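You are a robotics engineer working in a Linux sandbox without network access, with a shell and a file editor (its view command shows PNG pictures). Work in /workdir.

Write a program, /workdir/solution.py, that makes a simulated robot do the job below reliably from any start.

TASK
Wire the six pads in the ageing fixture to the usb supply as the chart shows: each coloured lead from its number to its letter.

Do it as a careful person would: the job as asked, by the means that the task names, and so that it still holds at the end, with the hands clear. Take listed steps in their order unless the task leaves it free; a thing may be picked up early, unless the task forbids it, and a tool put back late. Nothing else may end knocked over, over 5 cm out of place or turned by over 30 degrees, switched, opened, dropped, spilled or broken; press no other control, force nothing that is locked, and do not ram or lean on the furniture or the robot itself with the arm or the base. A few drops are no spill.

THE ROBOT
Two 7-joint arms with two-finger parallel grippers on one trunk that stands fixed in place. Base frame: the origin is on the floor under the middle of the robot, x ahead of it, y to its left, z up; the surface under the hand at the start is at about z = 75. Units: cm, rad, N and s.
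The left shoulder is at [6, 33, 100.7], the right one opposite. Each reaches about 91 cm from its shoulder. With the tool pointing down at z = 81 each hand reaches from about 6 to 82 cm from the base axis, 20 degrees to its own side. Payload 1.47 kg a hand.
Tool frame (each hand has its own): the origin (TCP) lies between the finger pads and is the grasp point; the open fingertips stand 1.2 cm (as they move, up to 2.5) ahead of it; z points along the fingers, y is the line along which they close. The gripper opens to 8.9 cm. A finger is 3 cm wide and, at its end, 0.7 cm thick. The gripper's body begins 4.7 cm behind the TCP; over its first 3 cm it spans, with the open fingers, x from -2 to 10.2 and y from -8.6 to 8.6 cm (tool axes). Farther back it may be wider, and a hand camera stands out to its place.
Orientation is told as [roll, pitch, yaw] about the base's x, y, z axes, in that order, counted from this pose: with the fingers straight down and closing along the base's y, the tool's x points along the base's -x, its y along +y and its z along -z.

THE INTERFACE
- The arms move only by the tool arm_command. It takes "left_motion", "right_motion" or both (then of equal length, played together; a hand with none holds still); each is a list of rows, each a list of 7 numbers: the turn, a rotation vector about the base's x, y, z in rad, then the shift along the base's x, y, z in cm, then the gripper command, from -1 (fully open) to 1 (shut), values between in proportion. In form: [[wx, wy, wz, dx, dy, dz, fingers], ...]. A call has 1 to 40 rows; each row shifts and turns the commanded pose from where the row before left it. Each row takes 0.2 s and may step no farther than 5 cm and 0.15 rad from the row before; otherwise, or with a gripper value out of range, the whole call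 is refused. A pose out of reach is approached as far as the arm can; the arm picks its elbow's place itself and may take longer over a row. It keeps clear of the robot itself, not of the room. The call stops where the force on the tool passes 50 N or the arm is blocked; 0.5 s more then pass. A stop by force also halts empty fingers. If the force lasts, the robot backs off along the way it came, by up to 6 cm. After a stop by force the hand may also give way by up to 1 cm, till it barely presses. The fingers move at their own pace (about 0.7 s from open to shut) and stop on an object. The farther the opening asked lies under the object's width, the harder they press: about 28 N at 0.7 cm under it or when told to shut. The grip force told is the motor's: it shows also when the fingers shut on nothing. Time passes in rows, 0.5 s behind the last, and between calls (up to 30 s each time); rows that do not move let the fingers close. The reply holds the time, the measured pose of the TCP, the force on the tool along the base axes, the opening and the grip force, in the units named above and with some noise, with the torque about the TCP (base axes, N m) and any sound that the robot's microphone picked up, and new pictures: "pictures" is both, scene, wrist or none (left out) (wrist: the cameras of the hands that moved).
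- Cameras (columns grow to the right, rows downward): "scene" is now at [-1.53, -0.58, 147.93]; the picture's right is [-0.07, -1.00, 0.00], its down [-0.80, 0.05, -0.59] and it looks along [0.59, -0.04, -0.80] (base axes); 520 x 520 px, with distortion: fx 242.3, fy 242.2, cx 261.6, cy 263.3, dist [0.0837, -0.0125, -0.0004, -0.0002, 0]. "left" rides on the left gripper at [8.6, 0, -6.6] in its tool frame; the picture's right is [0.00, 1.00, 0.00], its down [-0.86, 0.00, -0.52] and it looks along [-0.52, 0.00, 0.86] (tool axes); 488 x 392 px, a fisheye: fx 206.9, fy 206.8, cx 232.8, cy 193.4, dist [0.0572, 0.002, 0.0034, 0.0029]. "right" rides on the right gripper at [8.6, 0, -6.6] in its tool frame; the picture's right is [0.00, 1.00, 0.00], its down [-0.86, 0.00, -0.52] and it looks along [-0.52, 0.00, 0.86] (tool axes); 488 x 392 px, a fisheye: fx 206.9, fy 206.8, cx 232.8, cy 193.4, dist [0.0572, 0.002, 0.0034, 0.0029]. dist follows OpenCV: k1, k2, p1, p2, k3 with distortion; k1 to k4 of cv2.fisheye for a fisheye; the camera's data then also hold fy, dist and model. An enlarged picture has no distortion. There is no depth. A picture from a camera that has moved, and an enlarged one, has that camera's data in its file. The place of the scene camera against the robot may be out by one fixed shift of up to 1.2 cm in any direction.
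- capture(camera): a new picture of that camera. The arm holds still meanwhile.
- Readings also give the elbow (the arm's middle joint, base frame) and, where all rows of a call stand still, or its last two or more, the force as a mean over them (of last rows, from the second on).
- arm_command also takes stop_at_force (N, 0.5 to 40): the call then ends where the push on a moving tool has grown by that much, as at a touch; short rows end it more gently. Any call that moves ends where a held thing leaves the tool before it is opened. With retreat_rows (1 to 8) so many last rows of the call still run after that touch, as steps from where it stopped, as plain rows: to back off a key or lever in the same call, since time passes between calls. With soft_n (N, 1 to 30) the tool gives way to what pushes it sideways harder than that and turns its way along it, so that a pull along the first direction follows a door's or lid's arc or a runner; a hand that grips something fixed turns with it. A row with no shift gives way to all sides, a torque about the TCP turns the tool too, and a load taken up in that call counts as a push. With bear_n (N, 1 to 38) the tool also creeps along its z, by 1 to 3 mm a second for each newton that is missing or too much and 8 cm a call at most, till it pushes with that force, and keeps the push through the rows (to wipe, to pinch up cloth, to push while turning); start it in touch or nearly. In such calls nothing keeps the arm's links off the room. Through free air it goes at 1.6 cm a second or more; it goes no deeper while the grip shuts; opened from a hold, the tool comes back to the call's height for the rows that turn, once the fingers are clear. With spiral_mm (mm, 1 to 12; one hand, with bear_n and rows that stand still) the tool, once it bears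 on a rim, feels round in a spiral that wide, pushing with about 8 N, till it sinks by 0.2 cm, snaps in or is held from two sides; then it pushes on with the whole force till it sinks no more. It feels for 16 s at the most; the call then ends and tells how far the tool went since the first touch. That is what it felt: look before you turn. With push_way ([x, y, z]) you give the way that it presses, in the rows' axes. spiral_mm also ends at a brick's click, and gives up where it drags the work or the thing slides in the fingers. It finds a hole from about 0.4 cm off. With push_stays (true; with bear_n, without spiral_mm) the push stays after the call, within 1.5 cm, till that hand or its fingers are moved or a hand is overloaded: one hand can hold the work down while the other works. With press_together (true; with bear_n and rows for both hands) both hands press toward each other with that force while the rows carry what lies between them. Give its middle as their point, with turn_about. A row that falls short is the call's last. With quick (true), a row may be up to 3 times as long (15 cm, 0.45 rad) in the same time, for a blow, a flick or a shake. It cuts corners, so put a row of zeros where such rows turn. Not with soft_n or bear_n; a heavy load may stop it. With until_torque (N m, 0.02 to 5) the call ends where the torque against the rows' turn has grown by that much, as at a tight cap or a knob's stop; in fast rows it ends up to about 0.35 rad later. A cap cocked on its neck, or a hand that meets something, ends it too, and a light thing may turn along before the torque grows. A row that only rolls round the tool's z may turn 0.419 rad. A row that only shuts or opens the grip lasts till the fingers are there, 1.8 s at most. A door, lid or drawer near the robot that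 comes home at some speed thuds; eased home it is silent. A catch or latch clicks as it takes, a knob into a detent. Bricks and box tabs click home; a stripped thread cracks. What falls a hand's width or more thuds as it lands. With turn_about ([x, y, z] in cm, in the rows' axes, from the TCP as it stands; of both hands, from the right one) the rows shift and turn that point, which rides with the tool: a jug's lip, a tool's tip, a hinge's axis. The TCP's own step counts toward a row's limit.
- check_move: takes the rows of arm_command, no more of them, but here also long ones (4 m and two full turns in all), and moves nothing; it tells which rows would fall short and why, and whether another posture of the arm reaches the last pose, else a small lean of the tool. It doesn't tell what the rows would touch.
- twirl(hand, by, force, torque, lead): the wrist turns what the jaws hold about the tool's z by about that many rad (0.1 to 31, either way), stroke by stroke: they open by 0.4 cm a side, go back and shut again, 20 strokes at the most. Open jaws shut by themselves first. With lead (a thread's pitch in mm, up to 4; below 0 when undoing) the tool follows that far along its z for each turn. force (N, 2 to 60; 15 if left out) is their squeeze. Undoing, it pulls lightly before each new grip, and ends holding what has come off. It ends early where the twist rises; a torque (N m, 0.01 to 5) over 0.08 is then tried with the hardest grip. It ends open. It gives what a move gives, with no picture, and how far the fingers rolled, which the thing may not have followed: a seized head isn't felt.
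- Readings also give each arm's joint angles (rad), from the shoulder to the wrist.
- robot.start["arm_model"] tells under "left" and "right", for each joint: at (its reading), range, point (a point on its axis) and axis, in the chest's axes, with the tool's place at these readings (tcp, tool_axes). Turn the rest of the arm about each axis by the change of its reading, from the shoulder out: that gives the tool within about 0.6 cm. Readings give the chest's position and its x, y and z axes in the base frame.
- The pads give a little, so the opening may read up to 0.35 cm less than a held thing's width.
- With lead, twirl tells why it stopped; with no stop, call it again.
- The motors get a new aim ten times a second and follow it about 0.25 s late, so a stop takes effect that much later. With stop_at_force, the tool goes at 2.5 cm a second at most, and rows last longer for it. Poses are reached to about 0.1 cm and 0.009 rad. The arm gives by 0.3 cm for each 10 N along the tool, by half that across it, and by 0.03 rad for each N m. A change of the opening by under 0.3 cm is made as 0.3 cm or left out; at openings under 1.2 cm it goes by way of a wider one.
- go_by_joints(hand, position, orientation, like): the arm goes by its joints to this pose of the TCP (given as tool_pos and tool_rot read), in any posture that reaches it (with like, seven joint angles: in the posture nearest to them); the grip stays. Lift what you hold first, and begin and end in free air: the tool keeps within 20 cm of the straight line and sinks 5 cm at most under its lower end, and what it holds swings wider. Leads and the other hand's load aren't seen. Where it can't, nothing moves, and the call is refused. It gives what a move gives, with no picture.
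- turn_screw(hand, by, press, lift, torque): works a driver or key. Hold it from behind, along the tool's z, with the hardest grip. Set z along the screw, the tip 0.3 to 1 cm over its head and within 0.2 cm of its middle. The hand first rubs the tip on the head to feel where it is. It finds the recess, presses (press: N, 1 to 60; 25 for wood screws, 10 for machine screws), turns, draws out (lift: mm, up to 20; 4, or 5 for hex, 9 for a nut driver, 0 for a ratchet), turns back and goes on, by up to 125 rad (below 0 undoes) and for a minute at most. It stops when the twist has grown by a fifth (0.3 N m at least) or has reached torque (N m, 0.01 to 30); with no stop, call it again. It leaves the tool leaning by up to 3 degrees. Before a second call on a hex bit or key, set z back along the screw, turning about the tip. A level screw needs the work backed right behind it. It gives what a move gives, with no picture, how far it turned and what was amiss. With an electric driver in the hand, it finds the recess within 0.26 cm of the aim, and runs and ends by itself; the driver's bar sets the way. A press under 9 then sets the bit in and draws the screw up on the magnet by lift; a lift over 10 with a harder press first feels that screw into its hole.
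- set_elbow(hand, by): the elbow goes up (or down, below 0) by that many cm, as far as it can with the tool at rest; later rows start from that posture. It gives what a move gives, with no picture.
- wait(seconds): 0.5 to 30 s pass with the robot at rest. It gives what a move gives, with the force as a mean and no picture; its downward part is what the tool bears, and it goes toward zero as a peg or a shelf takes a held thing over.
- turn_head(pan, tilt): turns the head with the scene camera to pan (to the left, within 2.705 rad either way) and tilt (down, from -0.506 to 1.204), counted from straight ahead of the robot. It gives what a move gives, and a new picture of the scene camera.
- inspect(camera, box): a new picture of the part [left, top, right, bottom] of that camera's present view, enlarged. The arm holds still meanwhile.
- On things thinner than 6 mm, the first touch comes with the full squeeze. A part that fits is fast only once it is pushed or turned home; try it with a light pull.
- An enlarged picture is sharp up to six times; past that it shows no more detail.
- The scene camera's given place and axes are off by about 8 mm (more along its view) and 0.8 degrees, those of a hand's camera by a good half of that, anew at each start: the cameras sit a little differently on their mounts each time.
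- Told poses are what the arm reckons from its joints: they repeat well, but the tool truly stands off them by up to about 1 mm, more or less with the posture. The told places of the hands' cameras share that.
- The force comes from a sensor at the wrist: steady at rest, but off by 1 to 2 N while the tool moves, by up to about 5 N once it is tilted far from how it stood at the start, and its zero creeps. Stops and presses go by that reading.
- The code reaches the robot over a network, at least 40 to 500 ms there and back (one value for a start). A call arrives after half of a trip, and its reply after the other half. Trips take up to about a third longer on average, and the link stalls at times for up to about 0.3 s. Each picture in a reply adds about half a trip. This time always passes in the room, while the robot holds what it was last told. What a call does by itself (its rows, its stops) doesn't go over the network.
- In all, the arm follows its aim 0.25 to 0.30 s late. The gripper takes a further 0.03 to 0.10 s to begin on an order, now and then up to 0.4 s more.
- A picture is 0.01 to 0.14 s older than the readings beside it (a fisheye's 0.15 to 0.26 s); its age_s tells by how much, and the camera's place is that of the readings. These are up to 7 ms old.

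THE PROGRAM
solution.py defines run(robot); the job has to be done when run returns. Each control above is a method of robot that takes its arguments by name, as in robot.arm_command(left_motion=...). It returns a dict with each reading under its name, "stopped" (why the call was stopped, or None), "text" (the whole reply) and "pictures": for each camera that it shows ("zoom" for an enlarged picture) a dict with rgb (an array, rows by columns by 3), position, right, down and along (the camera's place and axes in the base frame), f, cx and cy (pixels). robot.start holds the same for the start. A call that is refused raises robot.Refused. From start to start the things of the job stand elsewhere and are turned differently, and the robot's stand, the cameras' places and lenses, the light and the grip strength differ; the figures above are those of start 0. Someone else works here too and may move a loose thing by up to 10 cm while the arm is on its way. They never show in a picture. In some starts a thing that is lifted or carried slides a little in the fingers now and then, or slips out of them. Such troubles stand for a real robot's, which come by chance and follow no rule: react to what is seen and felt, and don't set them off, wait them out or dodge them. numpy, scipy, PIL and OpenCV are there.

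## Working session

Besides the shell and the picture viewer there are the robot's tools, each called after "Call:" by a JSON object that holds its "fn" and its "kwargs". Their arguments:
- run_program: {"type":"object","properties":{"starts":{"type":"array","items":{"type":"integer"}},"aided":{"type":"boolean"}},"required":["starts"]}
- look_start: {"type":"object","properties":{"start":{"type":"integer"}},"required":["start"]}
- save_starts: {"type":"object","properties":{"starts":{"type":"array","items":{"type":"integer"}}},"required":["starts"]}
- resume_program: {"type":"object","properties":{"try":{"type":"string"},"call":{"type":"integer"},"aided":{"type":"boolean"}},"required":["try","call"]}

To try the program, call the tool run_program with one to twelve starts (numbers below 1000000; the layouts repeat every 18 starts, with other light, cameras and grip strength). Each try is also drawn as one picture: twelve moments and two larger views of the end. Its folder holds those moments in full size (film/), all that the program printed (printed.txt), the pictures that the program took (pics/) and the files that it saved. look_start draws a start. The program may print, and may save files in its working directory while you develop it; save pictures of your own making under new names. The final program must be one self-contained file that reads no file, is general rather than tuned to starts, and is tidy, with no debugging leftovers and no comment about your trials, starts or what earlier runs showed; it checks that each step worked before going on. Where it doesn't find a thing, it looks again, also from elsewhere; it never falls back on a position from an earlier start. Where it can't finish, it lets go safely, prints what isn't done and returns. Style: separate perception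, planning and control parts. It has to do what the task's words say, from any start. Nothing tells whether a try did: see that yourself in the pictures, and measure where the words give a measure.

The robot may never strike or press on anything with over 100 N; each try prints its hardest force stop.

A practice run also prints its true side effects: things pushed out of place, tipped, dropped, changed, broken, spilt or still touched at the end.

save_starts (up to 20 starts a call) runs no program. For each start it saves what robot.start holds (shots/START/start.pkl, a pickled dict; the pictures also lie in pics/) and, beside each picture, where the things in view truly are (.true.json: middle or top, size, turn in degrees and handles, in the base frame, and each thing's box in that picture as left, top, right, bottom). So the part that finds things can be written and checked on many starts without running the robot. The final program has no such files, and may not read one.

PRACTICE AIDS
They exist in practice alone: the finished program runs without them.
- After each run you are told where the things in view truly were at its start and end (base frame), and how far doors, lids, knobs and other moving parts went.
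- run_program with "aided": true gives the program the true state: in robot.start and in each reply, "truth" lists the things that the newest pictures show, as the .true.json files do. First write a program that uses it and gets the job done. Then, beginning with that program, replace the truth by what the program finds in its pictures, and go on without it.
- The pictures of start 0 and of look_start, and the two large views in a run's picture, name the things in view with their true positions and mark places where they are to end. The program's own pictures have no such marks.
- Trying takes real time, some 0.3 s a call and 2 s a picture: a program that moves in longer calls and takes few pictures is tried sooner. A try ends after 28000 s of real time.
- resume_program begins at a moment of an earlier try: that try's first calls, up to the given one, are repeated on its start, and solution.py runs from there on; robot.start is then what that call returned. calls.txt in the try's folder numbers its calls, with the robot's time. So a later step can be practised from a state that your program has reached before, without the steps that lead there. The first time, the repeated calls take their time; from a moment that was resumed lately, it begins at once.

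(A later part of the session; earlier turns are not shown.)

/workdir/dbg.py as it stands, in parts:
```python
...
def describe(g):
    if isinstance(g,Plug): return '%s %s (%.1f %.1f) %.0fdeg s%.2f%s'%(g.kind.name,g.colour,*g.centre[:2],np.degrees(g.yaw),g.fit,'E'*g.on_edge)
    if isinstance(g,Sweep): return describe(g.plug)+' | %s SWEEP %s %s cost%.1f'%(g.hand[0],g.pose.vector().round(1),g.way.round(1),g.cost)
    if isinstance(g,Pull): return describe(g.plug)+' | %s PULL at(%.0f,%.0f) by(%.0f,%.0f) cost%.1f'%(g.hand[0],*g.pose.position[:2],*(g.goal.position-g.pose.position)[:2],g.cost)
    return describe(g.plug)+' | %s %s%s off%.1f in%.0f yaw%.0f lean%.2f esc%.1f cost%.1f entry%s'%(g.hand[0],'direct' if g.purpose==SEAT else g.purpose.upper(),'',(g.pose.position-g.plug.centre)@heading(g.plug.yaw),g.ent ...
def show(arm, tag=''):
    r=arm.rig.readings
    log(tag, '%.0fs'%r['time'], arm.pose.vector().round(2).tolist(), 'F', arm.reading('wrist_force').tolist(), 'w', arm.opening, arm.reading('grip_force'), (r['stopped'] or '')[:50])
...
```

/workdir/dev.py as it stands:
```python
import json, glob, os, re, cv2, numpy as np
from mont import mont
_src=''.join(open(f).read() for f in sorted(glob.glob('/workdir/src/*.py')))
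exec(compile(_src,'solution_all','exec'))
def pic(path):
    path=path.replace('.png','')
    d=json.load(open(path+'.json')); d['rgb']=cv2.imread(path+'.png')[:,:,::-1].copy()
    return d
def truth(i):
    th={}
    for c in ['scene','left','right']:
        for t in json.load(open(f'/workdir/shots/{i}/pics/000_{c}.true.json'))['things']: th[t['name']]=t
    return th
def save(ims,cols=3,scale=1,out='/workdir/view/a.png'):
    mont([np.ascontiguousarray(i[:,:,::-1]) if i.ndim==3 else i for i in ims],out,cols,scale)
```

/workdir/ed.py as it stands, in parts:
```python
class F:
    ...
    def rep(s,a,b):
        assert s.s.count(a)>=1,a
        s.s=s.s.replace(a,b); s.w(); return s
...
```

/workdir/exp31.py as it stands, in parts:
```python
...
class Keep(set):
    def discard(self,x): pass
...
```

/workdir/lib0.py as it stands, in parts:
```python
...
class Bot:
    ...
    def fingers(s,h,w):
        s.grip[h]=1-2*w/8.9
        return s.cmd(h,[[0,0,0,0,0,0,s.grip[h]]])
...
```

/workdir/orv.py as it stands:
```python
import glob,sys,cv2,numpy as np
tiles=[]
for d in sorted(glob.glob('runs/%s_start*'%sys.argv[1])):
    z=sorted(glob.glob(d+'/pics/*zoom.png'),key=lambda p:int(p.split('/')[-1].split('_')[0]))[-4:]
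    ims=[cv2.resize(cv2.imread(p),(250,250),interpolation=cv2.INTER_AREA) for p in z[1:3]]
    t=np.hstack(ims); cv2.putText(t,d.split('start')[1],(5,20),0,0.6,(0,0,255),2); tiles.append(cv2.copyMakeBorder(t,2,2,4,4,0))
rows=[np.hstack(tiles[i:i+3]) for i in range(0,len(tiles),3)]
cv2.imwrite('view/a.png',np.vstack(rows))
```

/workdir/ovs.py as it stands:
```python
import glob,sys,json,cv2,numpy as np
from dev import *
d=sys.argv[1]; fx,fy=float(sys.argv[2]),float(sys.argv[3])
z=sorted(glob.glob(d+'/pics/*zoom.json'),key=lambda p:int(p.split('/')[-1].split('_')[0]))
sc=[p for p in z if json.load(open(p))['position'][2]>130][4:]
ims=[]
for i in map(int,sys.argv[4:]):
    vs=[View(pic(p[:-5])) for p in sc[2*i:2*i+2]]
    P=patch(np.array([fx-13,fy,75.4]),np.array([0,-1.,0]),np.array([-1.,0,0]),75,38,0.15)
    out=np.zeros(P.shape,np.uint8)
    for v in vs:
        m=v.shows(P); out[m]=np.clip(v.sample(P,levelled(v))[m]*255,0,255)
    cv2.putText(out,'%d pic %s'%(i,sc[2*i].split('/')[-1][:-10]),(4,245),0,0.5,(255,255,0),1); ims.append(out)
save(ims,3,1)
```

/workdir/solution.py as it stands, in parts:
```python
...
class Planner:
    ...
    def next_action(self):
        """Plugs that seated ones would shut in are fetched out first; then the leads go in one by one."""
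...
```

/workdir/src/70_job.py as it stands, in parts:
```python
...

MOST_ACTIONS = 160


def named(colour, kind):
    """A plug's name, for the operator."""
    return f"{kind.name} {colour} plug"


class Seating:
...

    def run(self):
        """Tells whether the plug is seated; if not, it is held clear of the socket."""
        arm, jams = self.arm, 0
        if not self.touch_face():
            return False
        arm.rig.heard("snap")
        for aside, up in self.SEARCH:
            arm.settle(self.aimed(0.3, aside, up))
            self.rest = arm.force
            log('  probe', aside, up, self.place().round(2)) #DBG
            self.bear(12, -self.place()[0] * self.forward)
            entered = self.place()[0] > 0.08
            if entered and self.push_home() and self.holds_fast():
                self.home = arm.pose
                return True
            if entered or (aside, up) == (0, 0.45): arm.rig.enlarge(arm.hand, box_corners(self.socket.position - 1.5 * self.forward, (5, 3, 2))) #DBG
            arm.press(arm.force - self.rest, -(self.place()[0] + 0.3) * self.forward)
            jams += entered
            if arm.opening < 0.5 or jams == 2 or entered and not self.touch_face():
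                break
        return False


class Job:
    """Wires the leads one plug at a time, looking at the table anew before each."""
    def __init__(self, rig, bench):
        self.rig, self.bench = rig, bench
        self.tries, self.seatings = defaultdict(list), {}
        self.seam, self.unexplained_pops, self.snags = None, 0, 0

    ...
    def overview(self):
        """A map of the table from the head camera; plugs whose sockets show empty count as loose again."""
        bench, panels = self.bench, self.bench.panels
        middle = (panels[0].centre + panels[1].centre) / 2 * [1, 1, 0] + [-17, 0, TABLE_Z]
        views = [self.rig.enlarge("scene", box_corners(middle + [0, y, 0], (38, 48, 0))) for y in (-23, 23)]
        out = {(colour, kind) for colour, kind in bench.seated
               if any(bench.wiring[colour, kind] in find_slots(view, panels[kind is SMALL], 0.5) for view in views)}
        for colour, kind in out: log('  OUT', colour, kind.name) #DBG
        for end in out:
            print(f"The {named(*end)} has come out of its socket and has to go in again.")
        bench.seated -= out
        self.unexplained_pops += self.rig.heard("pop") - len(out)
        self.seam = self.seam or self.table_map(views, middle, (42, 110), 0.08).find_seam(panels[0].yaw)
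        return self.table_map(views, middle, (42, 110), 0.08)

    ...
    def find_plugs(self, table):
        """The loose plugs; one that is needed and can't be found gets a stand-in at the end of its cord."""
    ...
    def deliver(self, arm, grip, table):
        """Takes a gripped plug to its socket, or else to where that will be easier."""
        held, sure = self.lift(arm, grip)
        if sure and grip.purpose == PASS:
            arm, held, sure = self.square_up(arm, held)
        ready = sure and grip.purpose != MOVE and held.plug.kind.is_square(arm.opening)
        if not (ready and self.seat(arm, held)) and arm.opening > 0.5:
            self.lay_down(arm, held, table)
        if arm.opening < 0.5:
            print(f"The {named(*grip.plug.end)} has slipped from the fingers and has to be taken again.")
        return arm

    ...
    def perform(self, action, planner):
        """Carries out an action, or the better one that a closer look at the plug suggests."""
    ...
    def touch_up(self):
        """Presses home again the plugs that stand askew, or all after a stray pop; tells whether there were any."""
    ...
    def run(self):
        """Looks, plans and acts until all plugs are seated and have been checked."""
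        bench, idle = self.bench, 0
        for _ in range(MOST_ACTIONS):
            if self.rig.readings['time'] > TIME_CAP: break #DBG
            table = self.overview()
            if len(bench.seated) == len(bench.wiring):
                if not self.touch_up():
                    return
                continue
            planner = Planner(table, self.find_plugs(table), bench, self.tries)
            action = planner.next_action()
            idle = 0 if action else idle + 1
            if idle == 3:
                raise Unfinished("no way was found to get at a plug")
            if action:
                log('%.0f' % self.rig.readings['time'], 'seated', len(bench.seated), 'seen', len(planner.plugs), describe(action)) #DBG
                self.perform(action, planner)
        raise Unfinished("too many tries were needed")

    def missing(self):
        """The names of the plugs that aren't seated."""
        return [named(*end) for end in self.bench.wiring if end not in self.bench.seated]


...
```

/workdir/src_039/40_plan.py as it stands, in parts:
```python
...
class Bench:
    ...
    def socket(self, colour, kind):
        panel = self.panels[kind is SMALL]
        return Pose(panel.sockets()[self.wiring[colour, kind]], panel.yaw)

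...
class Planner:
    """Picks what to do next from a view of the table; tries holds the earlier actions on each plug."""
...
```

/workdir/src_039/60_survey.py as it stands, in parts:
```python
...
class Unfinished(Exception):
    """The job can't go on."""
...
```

View /workdir/view/a.png

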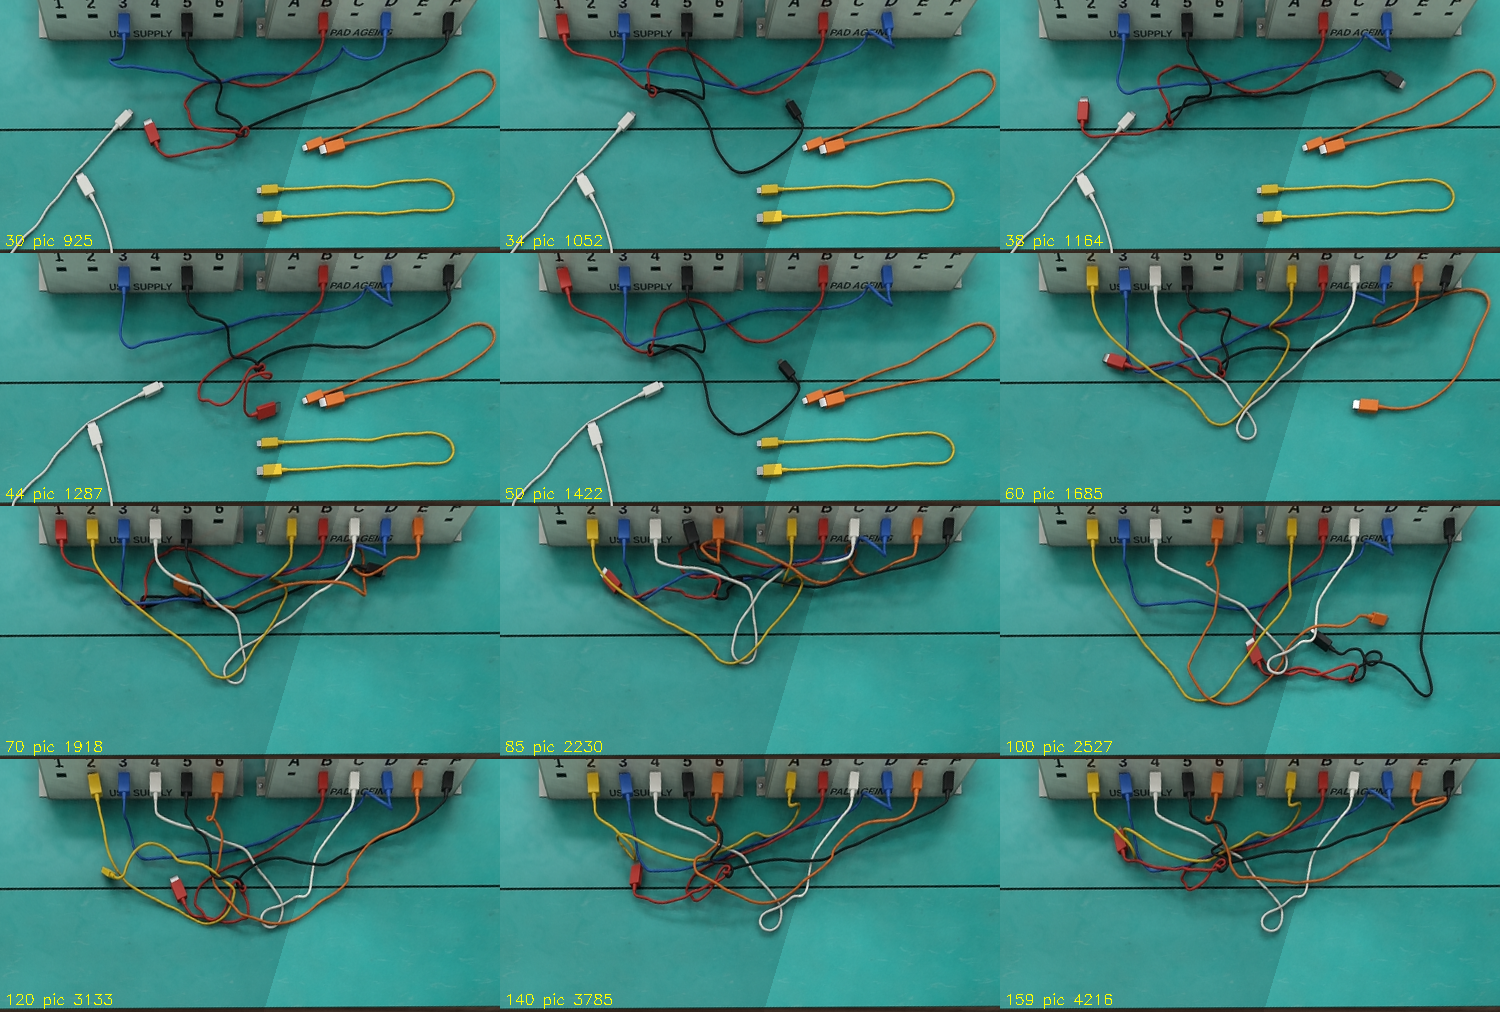

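```bash
cd /workdir && python3 - <<'E'
from ed import F
f=F('src/70_job.py')
f.rep('''MOST_ACTIONS = 160
''','''MOST_ACTIONS = 90
MOST_PULL_OUTS = 5         # of one plug; more tugging could tear a knotted cord
''')
f.rep('''        self.tries, self.seatings = defaultdict(list), {}
''','''        self.tries, self.seatings, self.pull_outs = defaultdict(list), {}, Counter()
''')
f.rep('''            print(f"The {named(*end)} has come out of its socket and has to go in again.")
''','''            print(f"The {named(*end)} has come out of its socket.")
        self.pull_outs.update(out)
''')
f.rep(''' has slipped from the fingers and has to be taken again.")''',''' has slipped from the fingers.")''')
f.rep('''    def run(self):
        """Looks, plans and acts until all plugs are seated and have been checked."""
        bench, idle = self.bench, 0
        for _ in range(MOST_ACTIONS):
''','''    def check_progress(self, actions, idle):
        """Gives up where going on would do no good."""
        for end, times in self.pull_outs.items():
            if times >= MOST_PULL_OUTS:
                raise Unfinished(f"the {named(*end)} keeps being pulled out, so its lead may be knotted")
        if idle >= 3:
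            raise Unfinished("no way was found to get at a plug")
        if actions >= MOST_ACTIONS:
            raise Unfinished("too many tries were needed")

    def run(self):
        """Looks, plans and acts until all plugs are seated and have been checked."""
        bench, idle = self.bench, 0
        for actions in count():
''')
f.rep('''                continue
            planner = Planner(table''','''                continue
            self.check_progress(actions, idle)
            planner = Planner(table''')
f.rep('''            if idle == 3:
                raise Unfinished("no way was found to get at a plug")
''','')
f.rep('''                self.perform(action, planner)
        raise Unfinished("too many tries were needed")
''','''                self.perform(action, planner)
''')
f.rep('for actions in count():','for actions in itertools.count():')
E
grep -n "\bcount\b" src/*.py | head -20; grep -n "itertools" src/*.py
```

```text
src/30_plugs.py:136:        count, normal, offset = max(lines, key=lambda line: line[0])
src/30_plugs.py:137:        return (normal, offset) if count * self.step ** 2 > 0.12 * LEAD_LENGTH else None
src/50_control.py:28:        count = sum(heard.count(sound) for heard in self.sounds)
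src/50_control.py:30:        return count
src/50_control.py:87:            count = int(max(np.linalg.norm(change[:3]) / step, np.abs(change[3:]).sum() / 0.145)) + 1
src/50_control.py:88:            for i in range(count):
src/50_control.py:89:                before, after = (tool_axes(*(start + change * k / count)[3:]) for k in (i, i + 1))
src/50_control.py:91:                rows.append([*turn.tolist(), *(change[:3] / count).tolist(), self.fingers])
src/50_control.py:95:    def still(self, count):
src/50_control.py:96:        return [[0.0] * 6 + [self.fingers]] * count
src/50_control.py:121:        count = int(np.linalg.norm(way) / step) + 1
src/50_control.py:122:        rows = [[0.0, 0.0, 0.0, *(way / count).tolist(), self.fingers]] * count
src/50_control.py:130:        count = int(np.linalg.norm(shift) / 0.35) + 1
src/50_control.py:131:        self.play([[0.0, 0.0, 0.0, *(shift / count).tolist(), self.fingers]] * count + self.still(2))
src/70_job.py:123:        """A map of the table from the head camera; plugs whose sockets show empty count as loose again."""
src/70_job.py:473:        for actions in itertools.count():
src/10_camera.py:10:from itertools import combinations, permutations, product
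src/70_job.py:473:        for actions in itertools.count():
```

```bash
cd /workdir && python3 - <<'E'
s=open('src/70_job.py').read()
a=s.index('        bench, idle = self.bench, 0\n'); b=s.index('    def missing(self):')
s=s[:a]+'''        bench, actions, idle = self.bench, 0, 0
        while True:
            if self.rig.readings['time'] > TIME_CAP: break #DBG
            table = self.overview()
            if len(bench.seated) < len(bench.wiring):
                self.check_progress(actions, idle)
                planner = Planner(table, self.find_plugs(table), bench, self.tries)
                action = planner.next_action()
                if action:
                    log('%.0f' % self.rig.readings['time'], 'seated', len(bench.seated), 'seen', len(planner.plugs), describe(action)) #DBG
                    self.perform(action, planner)
                actions, idle = actions + 1, 0 if action else idle + 1
            elif not self.touch_up():
                return

'''+s[b:]
open('src/70_job.py','w').write(s)
E
./final.sh && python3 lint.py solution.py && diff final_039.py solution.py
cat > mock.py <<'E'
import solution as S, types
ends=[(c,k) for c in S.COLOURS for k in (S.WIDE,S.SMALL)]
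def trial(mode):
    bench=types.SimpleNamespace(wiring={e:0 for e in ends},seated=set())
    job=S.Job(None,bench); n=[0,0]
    def overview():
        n[1]+=1
        if mode=='knot' and len(bench.seated)==12:
            bench.seated.discard(ends[0]); job.pull_outs.update({ends[0]})
    job.overview=overview; job.find_plugs=lambda t:[]; job.touch_up=lambda:False
    S.Planner=lambda *a: types.SimpleNamespace(next_action=lambda: None if mode=='idle' else 1)
    def perform(a,p):
        n[0]+=1
        if mode!='stuck': bench.seated.add(next(e for e in ends if e not in bench.seated))
    job.perform=perform
    try: job.run(); print(mode,'done',n)
    except S.Unfinished as t: print(mode,t,n,job.missing()[:2])
for m in ('ok','knot','idle','stuck'): trial(m)
E
python3 mock.py
```

```text
no doc heading; no doc wrap; no doc box_corners; no doc grey; no doc ramp; no doc is_mat; no doc in_reach; no doc cheapest; 
undefined []
long [] lines 2052
triple blanks []
1581c1581,1582
< MOST_ACTIONS = 160
---
> MOST_ACTIONS = 90
> MOST_PULL_OUTS = 5         # of one plug; more tugging could tear a knotted cord
1684c1685
<         self.tries, self.seatings = defaultdict(list), {}
---
>         self.tries, self.seatings, self.pull_outs = defaultdict(list), {}, Counter()
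1701c1702,1703
<             print(f"The {named(*end)} has come out of its socket and has to go in again.")
---
>             print(f"The {named(*end)} has come out of its socket.")
>         self.pull_outs.update(out)
1944c1946
<             print(f"The {named(*grip.plug.end)} has slipped from the fingers and has to be taken again.")
---
>             print(f"The {named(*grip.plug.end)} has slipped from the fingers.")
2005a2008,2017
>     def check_progress(self, actions, idle):
>         """Gives up where going on would do no good."""
>         for end, times in self.pull_outs.items():
>             if times >= MOST_PULL_OUTS:
>                 raise Unfinished(f"the {named(*end)} keeps being pulled out, so its lead may be knotted")
>         if idle >= 3:
>             raise Unfinished("no way was found to get at a plug")
>         if actions >= MOST_ACTIONS:
>             raise Unfinished("too many tries were needed")
> 
2008,2009c2020,2021
<         bench, idle = self.bench, 0
<         for _ in range(MOST_ACTIONS):
---
>         bench, actions, idle = self.bench, 0, 0
>         while True:
2011,2022c2023,2031
<             if len(bench.seated) == len(bench.wiring):
<                 if not self.touch_up():
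<                     return
<                 continue
<             planner = Planner(table, self.find_plugs(table), bench, self.tries)
<             action = planner.next_action()
<             idle = 0 if action else idle + 1
<             if idle == 3:
<                 raise Unfinished("no way was found to get at a plug")
<             if action:
<                 self.perform(action, planner)
<         raise Unfinished("too many tries were needed")
---
>             if len(bench.seated) < len(bench.wiring):
>                 self.check_progress(actions, idle)
>                 planner = Planner(table, self.find_plugs(table), bench, self.tries)
>                 action = planner.next_action()
>                 if action:
>                     self.perform(action, planner)
>                 actions, idle = actions + 1, 0 if action else idle + 1
>             elif not self.touch_up():
>                 return
ok done [12, 13]
knot the wide red plug keeps being pulled out, so its lead may be knotted [16, 17] ['wide red plug']
idle no way was found to get at a plug [0, 4] ['wide red plug', 'small red plug']
stuck too many tries were needed [90, 91] ['wide red plug', 'small red plug']
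```

```bash
cd /workdir && cp solution.py final_041.py && rm -rf src_041 && cp -r src src_041; grep -c "DBG\|log(\|show(\|open(" solution.py
```

```text
0
```

Call:
{"fn": "run_program", "kwargs": {"starts": [40014,40015,40016,40017,40018,40020,40021,40024,40026,40028,40029,40030]}}

```text
start 40014: the program ran to its end; ended at 1081 s after 476 calls; force stops 0; side effects: none; picture: runs/041_start40014/film.png
truly, at the start (base frame, cm): red test lead middle [50.3, 7.9, 75.2]; wide red plug middle [52.2, -7.4, 75.4], turned -168.0 degrees; small red plug middle [56.3, -6.5, 75.4], turned -168.0 degrees; yellow test lead middle [35.0, -20.1, 75.2]; wide yellow plug middle [37.8, -4.8, 75.4], turned -18.0 degrees; small yellow plug middle [41.8, -6.1, 75.4], turned -18.0 degrees; blue test lead middle [57.2, -34.3, 75.2]; wide blue plug middle [54.6, -19.9, 75.4], turned 18.0 degrees; small blue plug middle [58.6, -18.6, 75.4], turned 18.0 degrees; white test lead middle [53.9, 22.0, 75.2]; wide white plug middle [54.0, 6.5, 75.4], turned -172.0 degrees; small white plug middle [58.2, 7.1, 75.4], turned -172.0 degrees; black test lead middle [37.7, 21.1, 75.2]; wide black plug middle [39.7, 5.7, 75.4], turned -165.0 degrees; small black plug middle [43.8, 6.8, 75.4], turned -165.0 degrees; orange test lead middle [40.1, -28.9, 75.2]
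truly, at the end (base frame, cm): red test lead middle [54.2, 4.9, 77.1]; wide red plug middle [62.1, 21.8, 79.2], turned -90.0 degrees; small red plug middle [62.1, -15.8, 79.2], turned -90.0 degrees; yellow test lead middle [50.8, 2.7, 77.2]; wide yellow plug middle [62.1, 17.3, 79.2], turned 90.0 degrees; small yellow plug middle [62.1, -11.3, 79.2], turned -90.0 degrees; blue test lead middle [55.4, -8.1, 76.6]; wide blue plug middle [62.1, 12.7, 79.2], turned -90.0 degrees; small blue plug middle [62.1, -24.8, 79.2], turned -91.0 degrees; white test lead middle [59.0, -1.9, 76.5]; wide white plug middle [62.1, 8.3, 79.2], turned -90.0 degrees; small white plug middle [62.1, -20.3, 79.1], turned -90.0 degrees; black test lead middle [50.7, -14.6, 77.2]; wide black plug middle [62.1, 3.8, 79.2], turned -90.0 degrees; small black plug middle [62.1, -33.7, 79.1], turned -92.0 degrees; orange test lead middle [51.3, -16.9, 76.4]
All leads are plugged in.

start 40015: the program ran to its end; ended at 1926 s after 910 calls; force stops 0; side effects: none; picture: runs/041_start40015/film.png
truly, at the start (base frame, cm): red test lead middle [54.8, 1.9, 75.3]; wide red plug middle [52.6, -13.7, 75.4], turned -179.0 degrees; small red plug middle [56.9, -13.2, 75.4], turned 179.0 degrees; yellow test lead middle [39.3, -34.4, 75.2]; wide yellow plug middle [36.4, -19.2, 75.4], turned 3.0 degrees; small yellow plug middle [40.6, -18.9, 75.4], turned 3.0 degrees; blue test lead middle [55.3, -35.9, 75.3]; wide blue plug middle [55.9, -20.3, 75.4], turned -11.0 degrees; small blue plug middle [60.2, -21.3, 75.4], turned -11.0 degrees; white test lead middle [58.4, 9.2, 75.3]; wide white plug middle [54.7, -5.8, 75.4], turned 171.0 degrees; small white plug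 middle [58.9, -6.3, 75.4], turned 175.0 degrees; black test lead middle [54.1, 6.3, 75.4]; wide black plug middle [42.7, -5.3, 75.4], turned 144.0 degrees; small black plug middle [47.4, -6.8, 75.5], turned 140.0 degrees; orange test lead middle [53.3, -43.1, 75.3]
truly, at the end (base frame, cm): red test lead middle [57.1, -7.2, 77.6]; wide red plug middle [62.1, 11.7, 79.2], turned 93.0 degrees; small red plug middle [62.1, -25.7, 79.2], turned -91.0 degrees; yellow test lead middle [51.5, -8.3, 78.1]; wide yellow plug middle [62.1, 7.3, 79.2], turned -90.0 degrees; small yellow plug middle [62.1, -21.2, 79.2], turned -91.0 degrees; blue test lead middle [55.6, -18.8, 76.2]; wide blue plug middle [62.1, 2.8, 79.2], turned -89.0 degrees; small blue plug middle [62.1, -34.7, 79.2], turned -90.0 degrees; white test lead middle [57.1, -11.6, 77.8]; wide white plug middle [62.1, -1.7, 79.2], turned -90.0 degrees; small white plug middle [62.1, -30.2, 79.2], turned -91.0 degrees; black test lead middle [57.8, -19.4, 79.0]; wide black plug middle [62.1, -6.2, 79.2], turned -90.0 degrees; small black plug middle [62.1, -43.7, 79.2], turned -92.0 degrees; orange test lead middle [54.7, -27.5, 76.2]
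The wide red plug has come out of its socket.
All leads are plugged in.

start 40016: the program ran to its end; ended at 1656 s after 709 calls; force stops 0; side effects: none; picture: runs/041_start40016/film.png
truly, at the start (base frame, cm): red test lead middle [52.7, 21.9, 75.4]; wide red plug middle [45.5, 7.9, 75.4], turned 160.0 degrees; small red plug middle [49.6, 7.1, 75.4], turned 160.0 degrees; yellow test lead middle [41.6, -23.8, 75.2]; wide yellow plug middle [39.0, -8.5, 75.4], turned 2.0 degrees; small yellow plug middle [43.2, -8.4, 75.4], turned 2.0 degrees; blue test lead middle [56.3, -26.4, 75.2]; wide blue plug middle [56.2, -10.6, 75.4], turned -23.0 degrees; small blue plug middle [60.1, -12.2, 75.4], turned -23.0 degrees; white test lead middle [56.2, 18.2, 75.2]; wide white plug middle [55.7, 3.1, 75.4], turned 178.0 degrees; small white plug middle [59.9, 2.9, 75.4], turned -173.0 degrees; black test lead middle [40.8, 23.5, 75.2]; wide black plug middle [35.6, 8.9, 75.4], turned 168.0 degrees; small black plug middle [39.7, 8.1, 75.4], turned 168.0 degrees; orange test lead middle [50.8, -32.4, 75.2]
truly, at the end (base frame, cm): red test lead middle [56.3, -0.9, 77.7]; wide red plug middle [62.0, 16.8, 79.2], turned -90.0 degrees; small red plug middle [62.1, -20.7, 79.2], turned 89.0 degrees; yellow test lead middle [54.4, -6.5, 77.8]; wide yellow plug middle [62.1, 12.3, 79.2], turned -90.0 degrees; small yellow plug middle [62.1, -16.2, 79.2], turned -90.0 degrees; blue test lead middle [54.4, -11.5, 77.5]; wide blue plug middle [62.1, 7.8, 79.2], turned -90.0 degrees; small blue plug middle [62.1, -29.6, 79.2], turned -95.0 degrees; white test lead middle [55.3, -16.9, 76.7]; wide white plug middle [62.1, 3.3, 79.2],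 turned -90.0 degrees; small white plug middle [62.1, -25.2, 79.1], turned -90.0 degrees; black test lead middle [51.6, -18.5, 76.9]; wide black plug middle [62.1, -1.2, 79.2], turned -90.0 degrees; small black plug middle [62.1, -38.7, 79.2], turned 90.0 degrees; orange test lead middle [56.9, -18.4, 77.1]
All leads are plugged in.

start 40017: the program ran to its end; ended at 1150 s after 579 calls; force stops 0; side effects: none; picture: runs/041_start40017/film.png
truly, at the start (base frame, cm): red test lead middle [34.7, 18.9, 75.3]; wide red plug middle [41.4, 5.3, 75.4], turned -146.0 degrees; small red plug middle [44.9, 7.7, 75.4], turned -146.0 degrees; yellow test lead middle [39.3, -29.7, 75.2]; wide yellow plug middle [32.1, -16.0, 75.4], turned 20.0 degrees; small yellow plug middle [36.1, -14.6, 75.4], turned 20.0 degrees; blue test lead middle [52.6, -21.6, 75.2]; wide blue plug middle [50.8, -6.9, 75.4], turned 13.0 degrees; small blue plug middle [54.9, -5.9, 75.4], turned 13.0 degrees; white test lead middle [54.8, 22.5, 75.2]; wide white plug middle [51.9, 7.3, 75.4], turned 177.0 degrees; small white plug middle [56.1, 7.0, 75.4], turned 177.0 degrees; black test lead middle [44.0, 28.2, 75.2]; wide black plug middle [33.9, 16.4, 75.4], turned 147.0 degrees; small black plug middle [37.4, 14.1, 75.4], turned 147.0 degrees; orange test lead middle [38.2, -22.5, 75.3]
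truly, at the end (base frame, cm): red test lead middle [49.7, 3.4, 76.9]; wide red plug middle [57.1, 21.8, 79.2], turned -90.0 degrees; small red plug middle [57.1, -15.8, 79.2], turned -90.0 degrees; yellow test lead middle [43.8, 2.5, 76.7]; wide yellow plug middle [57.1, 17.3, 79.2], turned -90.0 degrees; small yellow plug middle [57.1, -11.2, 79.2], turned -90.0 degrees; blue test lead middle [53.0, -6.5, 76.6]; wide blue plug middle [57.1, 12.8, 79.2], turned -90.0 degrees; small blue plug middle [57.1, -24.8, 79.2], turned -90.0 degrees; white test lead middle [53.2, -2.1, 76.5]; wide white plug middle [57.1, 8.3, 79.3], turned -90.0 degrees; small white plug middle [57.1, -20.3, 79.2], turned -90.0 degrees; black test lead middle [47.5, -14.1, 77.2]; wide black plug middle [57.1, 3.8, 79.2], turned -90.0 degrees; small black plug middle [57.1, -33.8, 79.2], turned -90.0 degrees; orange test lead middle [48.8, -14.9, 76.7]
All leads are plugged in.

start 40018: the program ran to its end; ended at 1288 s after 546 calls; force stops 0; side effects: none; picture: runs/041_start40018/film.png
truly, at the start (base frame, cm): red test lead middle [40.9, 29.9, 75.2]; wide red plug middle [37.8, 14.8, 75.4], turned 176.0 degrees; small red plug middle [42.0, 14.5, 75.4], turned 176.0 degrees; yellow test lead middle [36.9, -33.7, 75.2]; wide yellow plug middle [26.8, -22.0, 75.4], turned 33.0 degrees; small yellow plug middle [30.4, -19.7, 75.4], turned 33.0 degrees; blue test lead middle [48.1, -34.9, 75.2]; wide blue plug middle [43.8, -20.0, 75.4], turned 8.0 degrees; small blue plug middle [48.0, -19.4, 75.4], turned 8.0 degrees; white test lead middle [48.1, 28.4, 75.2]; wide white plug middle [46.0, 14.1, 75.4], turned 161.0 degrees; small white plug middle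 [50.0, 12.7, 75.4], turned 161.0 degrees; black test lead middle [32.8, 16.4, 75.2]; wide black plug middle [29.2, 1.3, 75.4], turned 174.0 degrees; small black plug middle [33.4, 0.9, 75.4], turned 174.0 degrees; orange test lead middle [45.4, -27.1, 75.3]
truly, at the end (base frame, cm): red test lead middle [46.7, 3.6, 77.6]; wide red plug middle [52.1, 21.8, 79.2], turned -90.0 degrees; small red plug middle [52.1, -15.7, 79.2], turned 90.0 degrees; yellow test lead middle [38.8, 2.5, 76.7]; wide yellow plug middle [52.1, 17.3, 79.2], turned -90.0 degrees; small yellow plug middle [52.1, -11.2, 79.2], turned -90.0 degrees; blue test lead middle [46.2, -8.8, 76.7]; wide blue plug middle [52.1, 12.8, 79.2], turned -89.0 degrees; small blue plug middle [52.1, -24.7, 79.2], turned -90.0 degrees; white test lead middle [45.5, -3.8, 77.7]; wide white plug middle [52.1, 8.3, 79.2], turned -90.0 degrees; small white plug middle [52.1, -20.2, 79.2], turned 90.0 degrees; black test lead middle [42.7, -12.0, 76.7]; wide black plug middle [52.1, 3.8, 79.2], turned -90.0 degrees; small black plug middle [52.1, -33.7, 79.2], turned 90.0 degrees; orange test lead middle [44.1, -18.2, 76.2]
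All leads are plugged in.

start 40020: the program ran to its end; ended at 1490 s after 750 calls; force stops 0; side effects: none; picture: runs/041_start40020/film.png
truly, at the start (base frame, cm): red test lead middle [37.2, 34.9, 75.2]; wide red plug middle [39.4, 19.6, 75.4], turned -173.0 degrees; small red plug middle [43.3, 20.7, 75.4], turned -164.0 degrees; yellow test lead middle [36.2, -11.2, 75.2]; wide yellow plug middle [32.6, 2.5, 75.4], turned 28.0 degrees; small yellow plug middle [36.3, 4.5, 75.4], turned 28.0 degrees; blue test lead middle [52.6, -13.3, 75.2]; wide blue plug middle [50.9, 1.4, 75.4], turned 13.0 degrees; small blue plug middle [55.0, 2.3, 75.4], turned 13.0 degrees; white test lead middle [51.7, 26.5, 75.2]; wide white plug middle [50.1, 11.1, 75.4], turned -178.0 degrees; small white plug middle [54.3, 11.2, 75.4], turned -178.0 degrees; black test lead middle [34.4, 29.1, 75.3]; wide black plug middle [30.9, 13.8, 75.4], turned 174.0 degrees; small black plug middle [34.8, 13.8, 75.4], turned 178.0 degrees; orange test lead middle [40.9, -19.2, 75.2]
truly, at the end (base frame, cm): red test lead middle [46.8, 12.4, 76.9]; wide red plug middle [57.1, 31.8, 79.2], turned -89.0 degrees; small red plug middle [57.1, -5.7, 79.2], turned 90.0 degrees; yellow test lead middle [44.2, 10.3, 76.6]; wide yellow plug middle [57.1, 27.3, 79.2], turned -90.0 degrees; small yellow plug middle [57.1, -1.2, 79.2], turned -90.0 degrees; blue test lead middle [51.6, 1.2, 77.7]; wide blue plug middle [57.1, 22.8, 79.2], turned -90.0 degrees; small blue plug middle [57.1, -14.7, 79.2], turned 89.0 degrees; white test lead middle [51.7, 1.9, 76.7]; wide white plug middle [57.1, 18.3, 79.2], turned -90.0 degrees; small white plug middle [57.1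, -10.2, 79.1], turned -90.0 degrees; black test lead middle [47.1, -4.7, 77.2]; wide black plug middle [57.1, 13.8, 79.2], turned -90.0 degrees; small black plug middle [57.1, -23.7, 79.2], turned 90.0 degrees; orange test lead middle [48.3, -7.9, 76.5]
All leads are plugged in.

start 40021: the program ran to its end; ended at 943 s after 469 calls; force stops 0; side effects: none; picture: runs/041_start40021/film.png
truly, at the start (base frame, cm): red test lead middle [43.9, 16.7, 75.4]; wide red plug middle [39.2, 2.3, 75.4], turned 170.0 degrees; small red plug middle [43.3, 1.6, 75.4], turned 170.0 degrees; yellow test lead middle [29.2, -23.5, 75.2]; wide yellow plug middle [25.4, -8.5, 75.4], turned 6.0 degrees; small yellow plug middle [29.6, -8.0, 75.4], turned 6.0 degrees; blue test lead middle [41.8, -24.9, 75.2]; wide blue plug middle [44.6, -9.7, 75.4], turned -18.0 degrees; small blue plug middle [48.6, -11.0, 75.4], turned -18.0 degrees; white test lead middle [38.2, 25.0, 75.3]; wide white plug middle [43.9, 10.8, 75.4], turned -156.0 degrees; small white plug middle [47.6, 12.7, 75.4], turned -153.0 degrees; black test lead middle [32.3, 30.1, 75.3]; wide black plug middle [26.7, 16.0, 75.4], turned 169.0 degrees; small black plug middle [30.5, 14.4, 75.4], turned 167.0 degrees; orange test lead middle [39.7, -23.5, 75.4]
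truly, at the end (base frame, cm): red test lead middle [49.3, 9.3, 77.3]; wide red plug middle [52.1, 26.7, 79.2], turned -88.0 degrees; small red plug middle [52.1, -10.8, 79.2], turned -90.0 degrees; yellow test lead middle [38.8, 7.8, 76.8]; wide yellow plug middle [52.1, 22.3, 79.2], turned -90.0 degrees; small yellow plug middle [52.1, -6.2, 79.2], turned -90.0 degrees; blue test lead middle [42.1, 0.4, 76.5]; wide blue plug middle [52.1, 17.8, 79.2], turned -90.0 degrees; small blue plug middle [52.1, -19.7, 79.2], turned -91.0 degrees; white test lead middle [49.8, 4.2, 77.5]; wide white plug middle [52.1, 13.2, 79.1], turned -89.0 degrees; small white plug middle [52.1, -15.2, 79.2], turned -90.0 degrees; black test lead middle [43.0, -9.9, 76.9]; wide black plug middle [52.1, 8.7, 79.2], turned -90.0 degrees; small black plug middle [52.1, -28.8, 79.2], turned -90.0 degrees; orange test lead middle [44.0, -13.1, 76.4]
All leads are plugged in.

start 40024: the program ran to its end; ended at 1028 s after 510 calls; force stops 0; side effects: none; picture: runs/041_start40024/film.png
truly, at the start (base frame, cm): red test lead middle [44.6, 13.9, 75.2]; wide red plug middle [45.1, -1.4, 75.4], turned -172.0 degrees; small red plug middle [49.3, -1.1, 75.4], turned -172.0 degrees; yellow test lead middle [32.5, -25.5, 75.0]; wide yellow plug middle [35.4, -10.4, 75.4], turned -19.0 degrees; small yellow plug middle [39.5, -11.6, 75.4], turned -19.0 degrees; blue test lead middle [57.8, -19.0, 75.2]; wide blue plug middle [55.8, -4.5, 75.4], turned 16.0 degrees; small blue plug middle [59.8, -3.3, 75.4], turned 16.0 degrees; white test lead middle [56.0, 28.5, 75.2]; wide white plug middle [54.6, 13.1, 75.4], turned -177.0 degrees; small white plug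 middle [58.8, 13.3, 75.4], turned -177.0 degrees; black test lead middle [36.7, 22.0, 75.2]; wide black plug middle [35.9, 6.3, 75.4], turned 175.0 degrees; small black plug middle [40.0, 7.2, 75.4], turned -177.0 degrees; orange test lead middle [33.7, -15.4, 75.0]
truly, at the end (base frame, cm): red test lead middle [54.1, 9.7, 76.8]; wide red plug middle [62.1, 26.8, 79.2], turned -90.0 degrees; small red plug middle [62.1, -10.7, 79.2], turned -91.0 degrees; yellow test lead middle [48.8, 7.8, 76.7]; wide yellow plug middle [62.1, 22.3, 79.2], turned -90.0 degrees; small yellow plug middle [62.1, -6.2, 79.2], turned -90.0 degrees; blue test lead middle [55.5, -1.1, 77.1]; wide blue plug middle [62.1, 17.8, 79.2], turned -90.0 degrees; small blue plug middle [62.1, -19.7, 79.2], turned -90.0 degrees; white test lead middle [56.6, 0.4, 76.5]; wide white plug middle [62.0, 13.3, 79.2], turned -90.0 degrees; small white plug middle [62.1, -15.2, 79.2], turned -90.0 degrees; black test lead middle [50.7, -10.2, 77.1]; wide black plug middle [62.1, 8.8, 79.2], turned -89.0 degrees; small black plug middle [62.1, -28.7, 79.2], turned 90.0 degrees; orange test lead middle [48.8, -9.8, 76.7]
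All leads are plugged in.

start 40026: the program ran to its end; ended at 1204 s after 633 calls; force stops 0; side effects: none; picture: runs/041_start40026/film.png
truly, at the start (base frame, cm): red test lead middle [38.4, 17.5, 75.2]; wide red plug middle [39.7, 2.1, 75.4], turned -168.0 degrees; small red plug middle [43.8, 3.0, 75.4], turned -168.0 degrees; yellow test lead middle [26.3, -14.4, 75.2]; wide yellow plug middle [28.0, 1.0, 75.4], turned -14.0 degrees; small yellow plug middle [32.1, 0.0, 75.4], turned -14.0 degrees; blue test lead middle [47.6, -21.6, 75.2]; wide blue plug middle [44.9, -7.6, 75.4], turned 24.0 degrees; small blue plug middle [48.8, -5.9, 75.4], turned 24.0 degrees; white test lead middle [47.8, 29.8, 75.2]; wide white plug middle [46.0, 15.8, 75.4], turned 158.0 degrees; small white plug middle [49.9, 14.2, 75.4], turned 158.0 degrees; black test lead middle [28.5, 39.6, 75.2]; wide black plug middle [29.0, 24.1, 75.4], turned -170.0 degrees; small black plug middle [33.1, 24.8, 75.4], turned -170.0 degrees; orange test lead middle [37.5, -21.8, 75.2]
truly, at the end (base frame, cm): red test lead middle [45.7, 14.8, 78.1]; wide red plug middle [52.1, 31.8, 79.2], turned -90.0 degrees; small red plug middle [52.1, -5.8, 79.2], turned -90.0 degrees; yellow test lead middle [40.4, 10.6, 77.1]; wide yellow plug middle [52.1, 27.3, 79.2], turned -90.0 degrees; small yellow plug middle [52.1, -1.2, 79.2], turned -90.0 degrees; blue test lead middle [40.9, 4.5, 76.4]; wide blue plug middle [52.1, 22.7, 79.2], turned -89.0 degrees; small blue plug middle [52.1, -14.7, 79.2], turned -90.0 degrees; white test lead middle [49.3, 8.5, 77.0]; wide white plug middle [52.1, 18.3, 79.2], turned -90.0 degrees; small white plug middle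 [52.1, -10.3, 79.2], turned -89.0 degrees; black test lead middle [41.4, -4.5, 77.7]; wide black plug middle [52.1, 13.7, 79.2], turned -90.0 degrees; small black plug middle [52.1, -23.7, 79.2], turned -90.0 degrees; orange test lead middle [39.1, -6.2, 76.8]
All leads are plugged in.

start 40028: the program ran to its end; ended at 941 s after 480 calls; force stops 0; side effects: none; picture: runs/041_start40028/film.png
truly, at the start (base frame, cm): red test lead middle [46.3, 24.2, 75.2]; wide red plug middle [45.4, 8.8, 75.4], turned -175.0 degrees; small red plug middle [49.6, 9.1, 75.4], turned -175.0 degrees; yellow test lead middle [41.2, -25.9, 75.2]; wide yellow plug middle [42.6, -10.9, 75.4], turned -7.0 degrees; small yellow plug middle [46.8, -11.4, 75.4], turned -7.0 degrees; blue test lead middle [49.9, -39.4, 75.3]; wide blue plug middle [54.8, -24.9, 75.4], turned -23.0 degrees; small blue plug middle [58.6, -26.5, 75.4], turned -27.0 degrees; white test lead middle [53.8, 12.6, 75.2]; wide white plug middle [55.4, -2.8, 75.4], turned -166.0 degrees; small white plug middle [59.5, -1.9, 75.4], turned -166.0 degrees; black test lead middle [38.9, 19.9, 75.2]; wide black plug middle [37.9, 4.4, 75.4], turned -176.0 degrees; small black plug middle [42.1, 4.7, 75.4], turned -176.0 degrees; orange test lead middle [48.4, -33.7, 75.3]
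truly, at the end (base frame, cm): red test lead middle [52.1, -2.4, 76.3]; wide red plug middle [62.1, 16.8, 79.2], turned -90.0 degrees; small red plug middle [62.1, -20.7, 79.2], turned 90.0 degrees; yellow test lead middle [51.7, -4.5, 76.8]; wide yellow plug middle [62.1, 12.3, 79.2], turned -90.0 degrees; small yellow plug middle [62.1, -16.2, 79.2], turned -91.0 degrees; blue test lead middle [57.7, -12.0, 76.3]; wide blue plug middle [62.1, 7.8, 79.1], turned -90.0 degrees; small blue plug middle [62.1, -29.7, 79.2], turned -91.0 degrees; white test lead middle [57.3, -6.1, 76.8]; wide white plug middle [62.1, 3.3, 79.1], turned -90.0 degrees; small white plug middle [62.1, -25.2, 79.2], turned -90.0 degrees; black test lead middle [51.1, -19.6, 77.2]; wide black plug middle [62.0, -1.2, 79.2], turned -89.0 degrees; small black plug middle [62.1, -38.7, 79.2], turned -90.0 degrees; orange test lead middle [55.9, -22.7, 77.0]
All leads are plugged in.

start 40029: the program ran to its end; ended at 1044 s after 506 calls; force stops 0; side effects: none; picture: runs/041_start40029/film.png
truly, at the start (base frame, cm): red test lead middle [50.3, 8.5, 75.3]; wide red plug middle [43.5, -5.1, 75.4], turned 161.0 degrees; small red plug middle [47.4, -6.5, 75.4], turned 161.0 degrees; yellow test lead middle [41.0, -22.9, 75.2]; wide yellow plug middle [34.9, -8.6, 75.4], turned 16.0 degrees; small yellow plug middle [39.0, -7.6, 75.4], turned 16.0 degrees; blue test lead middle [54.1, -33.0, 75.2]; wide blue plug middle [50.9, -17.9, 75.4], turned 4.0 degrees; small blue plug middle [55.1, -17.6, 75.4], turned 4.0 degrees; white test lead middle [44.5, 22.2, 75.2]; wide white plug middle [49.5, 7.5, 75.4], turned -153.0 degrees; small white plug middle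 [53.3, 9.4, 75.4], turned -153.0 degrees; black test lead middle [31.5, 26.6, 75.2]; wide black plug middle [31.1, 11.1, 75.4], turned -174.0 degrees; small black plug middle [35.3, 11.5, 75.4], turned -174.0 degrees; orange test lead middle [39.6, -34.1, 75.3]
truly, at the end (base frame, cm): red test lead middle [52.6, 3.6, 76.5]; wide red plug middle [57.1, 21.8, 79.2], turned -90.0 degrees; small red plug middle [57.1, -15.8, 79.2], turned -90.0 degrees; yellow test lead middle [43.8, 2.0, 76.5]; wide yellow plug middle [57.1, 17.3, 79.2], turned -90.0 degrees; small yellow plug middle [57.1, -11.2, 79.2], turned -90.0 degrees; blue test lead middle [52.5, -6.4, 77.0]; wide blue plug middle [57.1, 12.8, 79.2], turned -90.0 degrees; small blue plug middle [57.1, -24.8, 79.2], turned -90.0 degrees; white test lead middle [50.9, -1.5, 76.3]; wide white plug middle [57.1, 8.3, 79.2], turned -90.0 degrees; small white plug middle [57.1, -20.3, 79.1], turned -88.0 degrees; black test lead middle [45.9, -14.6, 77.2]; wide black plug middle [57.1, 3.8, 79.2], turned -90.0 degrees; small black plug middle [57.1, -33.7, 79.2], turned -90.0 degrees; orange test lead middle [48.4, -17.9, 76.4]
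All leads are plugged in.

start 40030: the program ran to its end; ended at 1394 s after 714 calls; force stops 2, the hardest at 50 N; side effects: none; picture: runs/041_start40030/film.png
truly, at the start (base frame, cm): red test lead middle [56.7, -0.1, 75.2]; wide red plug middle [60.3, -13.2, 75.4], turned 178.0 degrees; small red plug middle [64.5, -13.4, 75.4], turned 178.0 degrees; yellow test lead middle [47.2, -23.6, 75.3]; wide yellow plug middle [46.6, -9.1, 75.4], turned 13.0 degrees; small yellow plug middle [50.7, -8.1, 75.4], turned 13.0 degrees; blue test lead middle [64.3, -37.9, 75.2]; wide blue plug middle [58.7, -23.5, 75.4], turned 13.0 degrees; small blue plug middle [62.8, -22.5, 75.4], turned 13.0 degrees; white test lead middle [60.2, 11.8, 75.2]; wide white plug middle [59.8, -3.7, 75.4], turned -174.0 degrees; small white plug middle [63.9, -3.2, 75.4], turned -174.0 degrees; black test lead middle [44.6, 15.8, 75.2]; wide black plug middle [45.1, 0.3, 75.4], turned -170.0 degrees; small black plug middle [49.3, 1.0, 75.4], turned -170.0 degrees; orange test lead middle [44.4, -31.4, 75.2]
truly, at the end (base frame, cm): red test lead middle [62.9, -3.5, 76.4]; wide red plug middle [67.1, 16.8, 79.2], turned -90.0 degrees; small red plug middle [67.1, -20.7, 79.2], turned -90.0 degrees; yellow test lead middle [55.7, -4.9, 76.8]; wide yellow plug middle [67.1, 12.3, 79.1], turned 90.0 degrees; small yellow plug middle [67.1, -16.2, 79.2], turned -90.0 degrees; blue test lead middle [57.5, -13.0, 76.5]; wide blue plug middle [67.1, 7.8, 79.1], turned -89.0 degrees; small blue plug middle [67.1, -29.7, 79.2], turned 90.0 degrees; white test lead middle [63.9, -5.3, 76.7]; wide white plug middle [67.1, 3.3, 79.3], turned -89.0 degrees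; small white plug middle [67.1, -25.2, 79.2], turned -91.0 degrees; black test lead middle [56.9, -21.4, 77.0]; wide black plug middle [67.0, -1.3, 79.2], turned -88.0 degrees; small black plug middle [67.1, -38.7, 79.2], turned 90.0 degrees; orange test lead middle [59.1, -19.0, 77.1]
The wide red plug has slipped from the fingers.
The small blue plug has come out of its socket.
All leads are plugged in.
```

```bash
cd /workdir; python3 orv.py 041; cp view/a.png view/orange41.png; awk '{print NF}' runs/041_start40030/calls.txt | sort | uniq -c; grep -iv "arm_command$\|inspect$\|capture$" runs/041_start40030/calls.txt | head; cmp solution.py runs/041_start40030/solution.py && echo same; python3 ovs.py runs/041_start40030 68.5 -10 $(seq 0 20) 2>&1 | tail -1
```

```text
    714 4
121 251.0 s go_by_joints
215 451.7 s go_by_joints
305 618.8 s go_by_joints
439 859.0 s go_by_joints
471 921.6 s go_by_joints
498 978.5 s go_by_joints
557 1091.0 s go_by_joints
669 1308.8 s go_by_joints
700 1371.0 s go_by_joints
same
```

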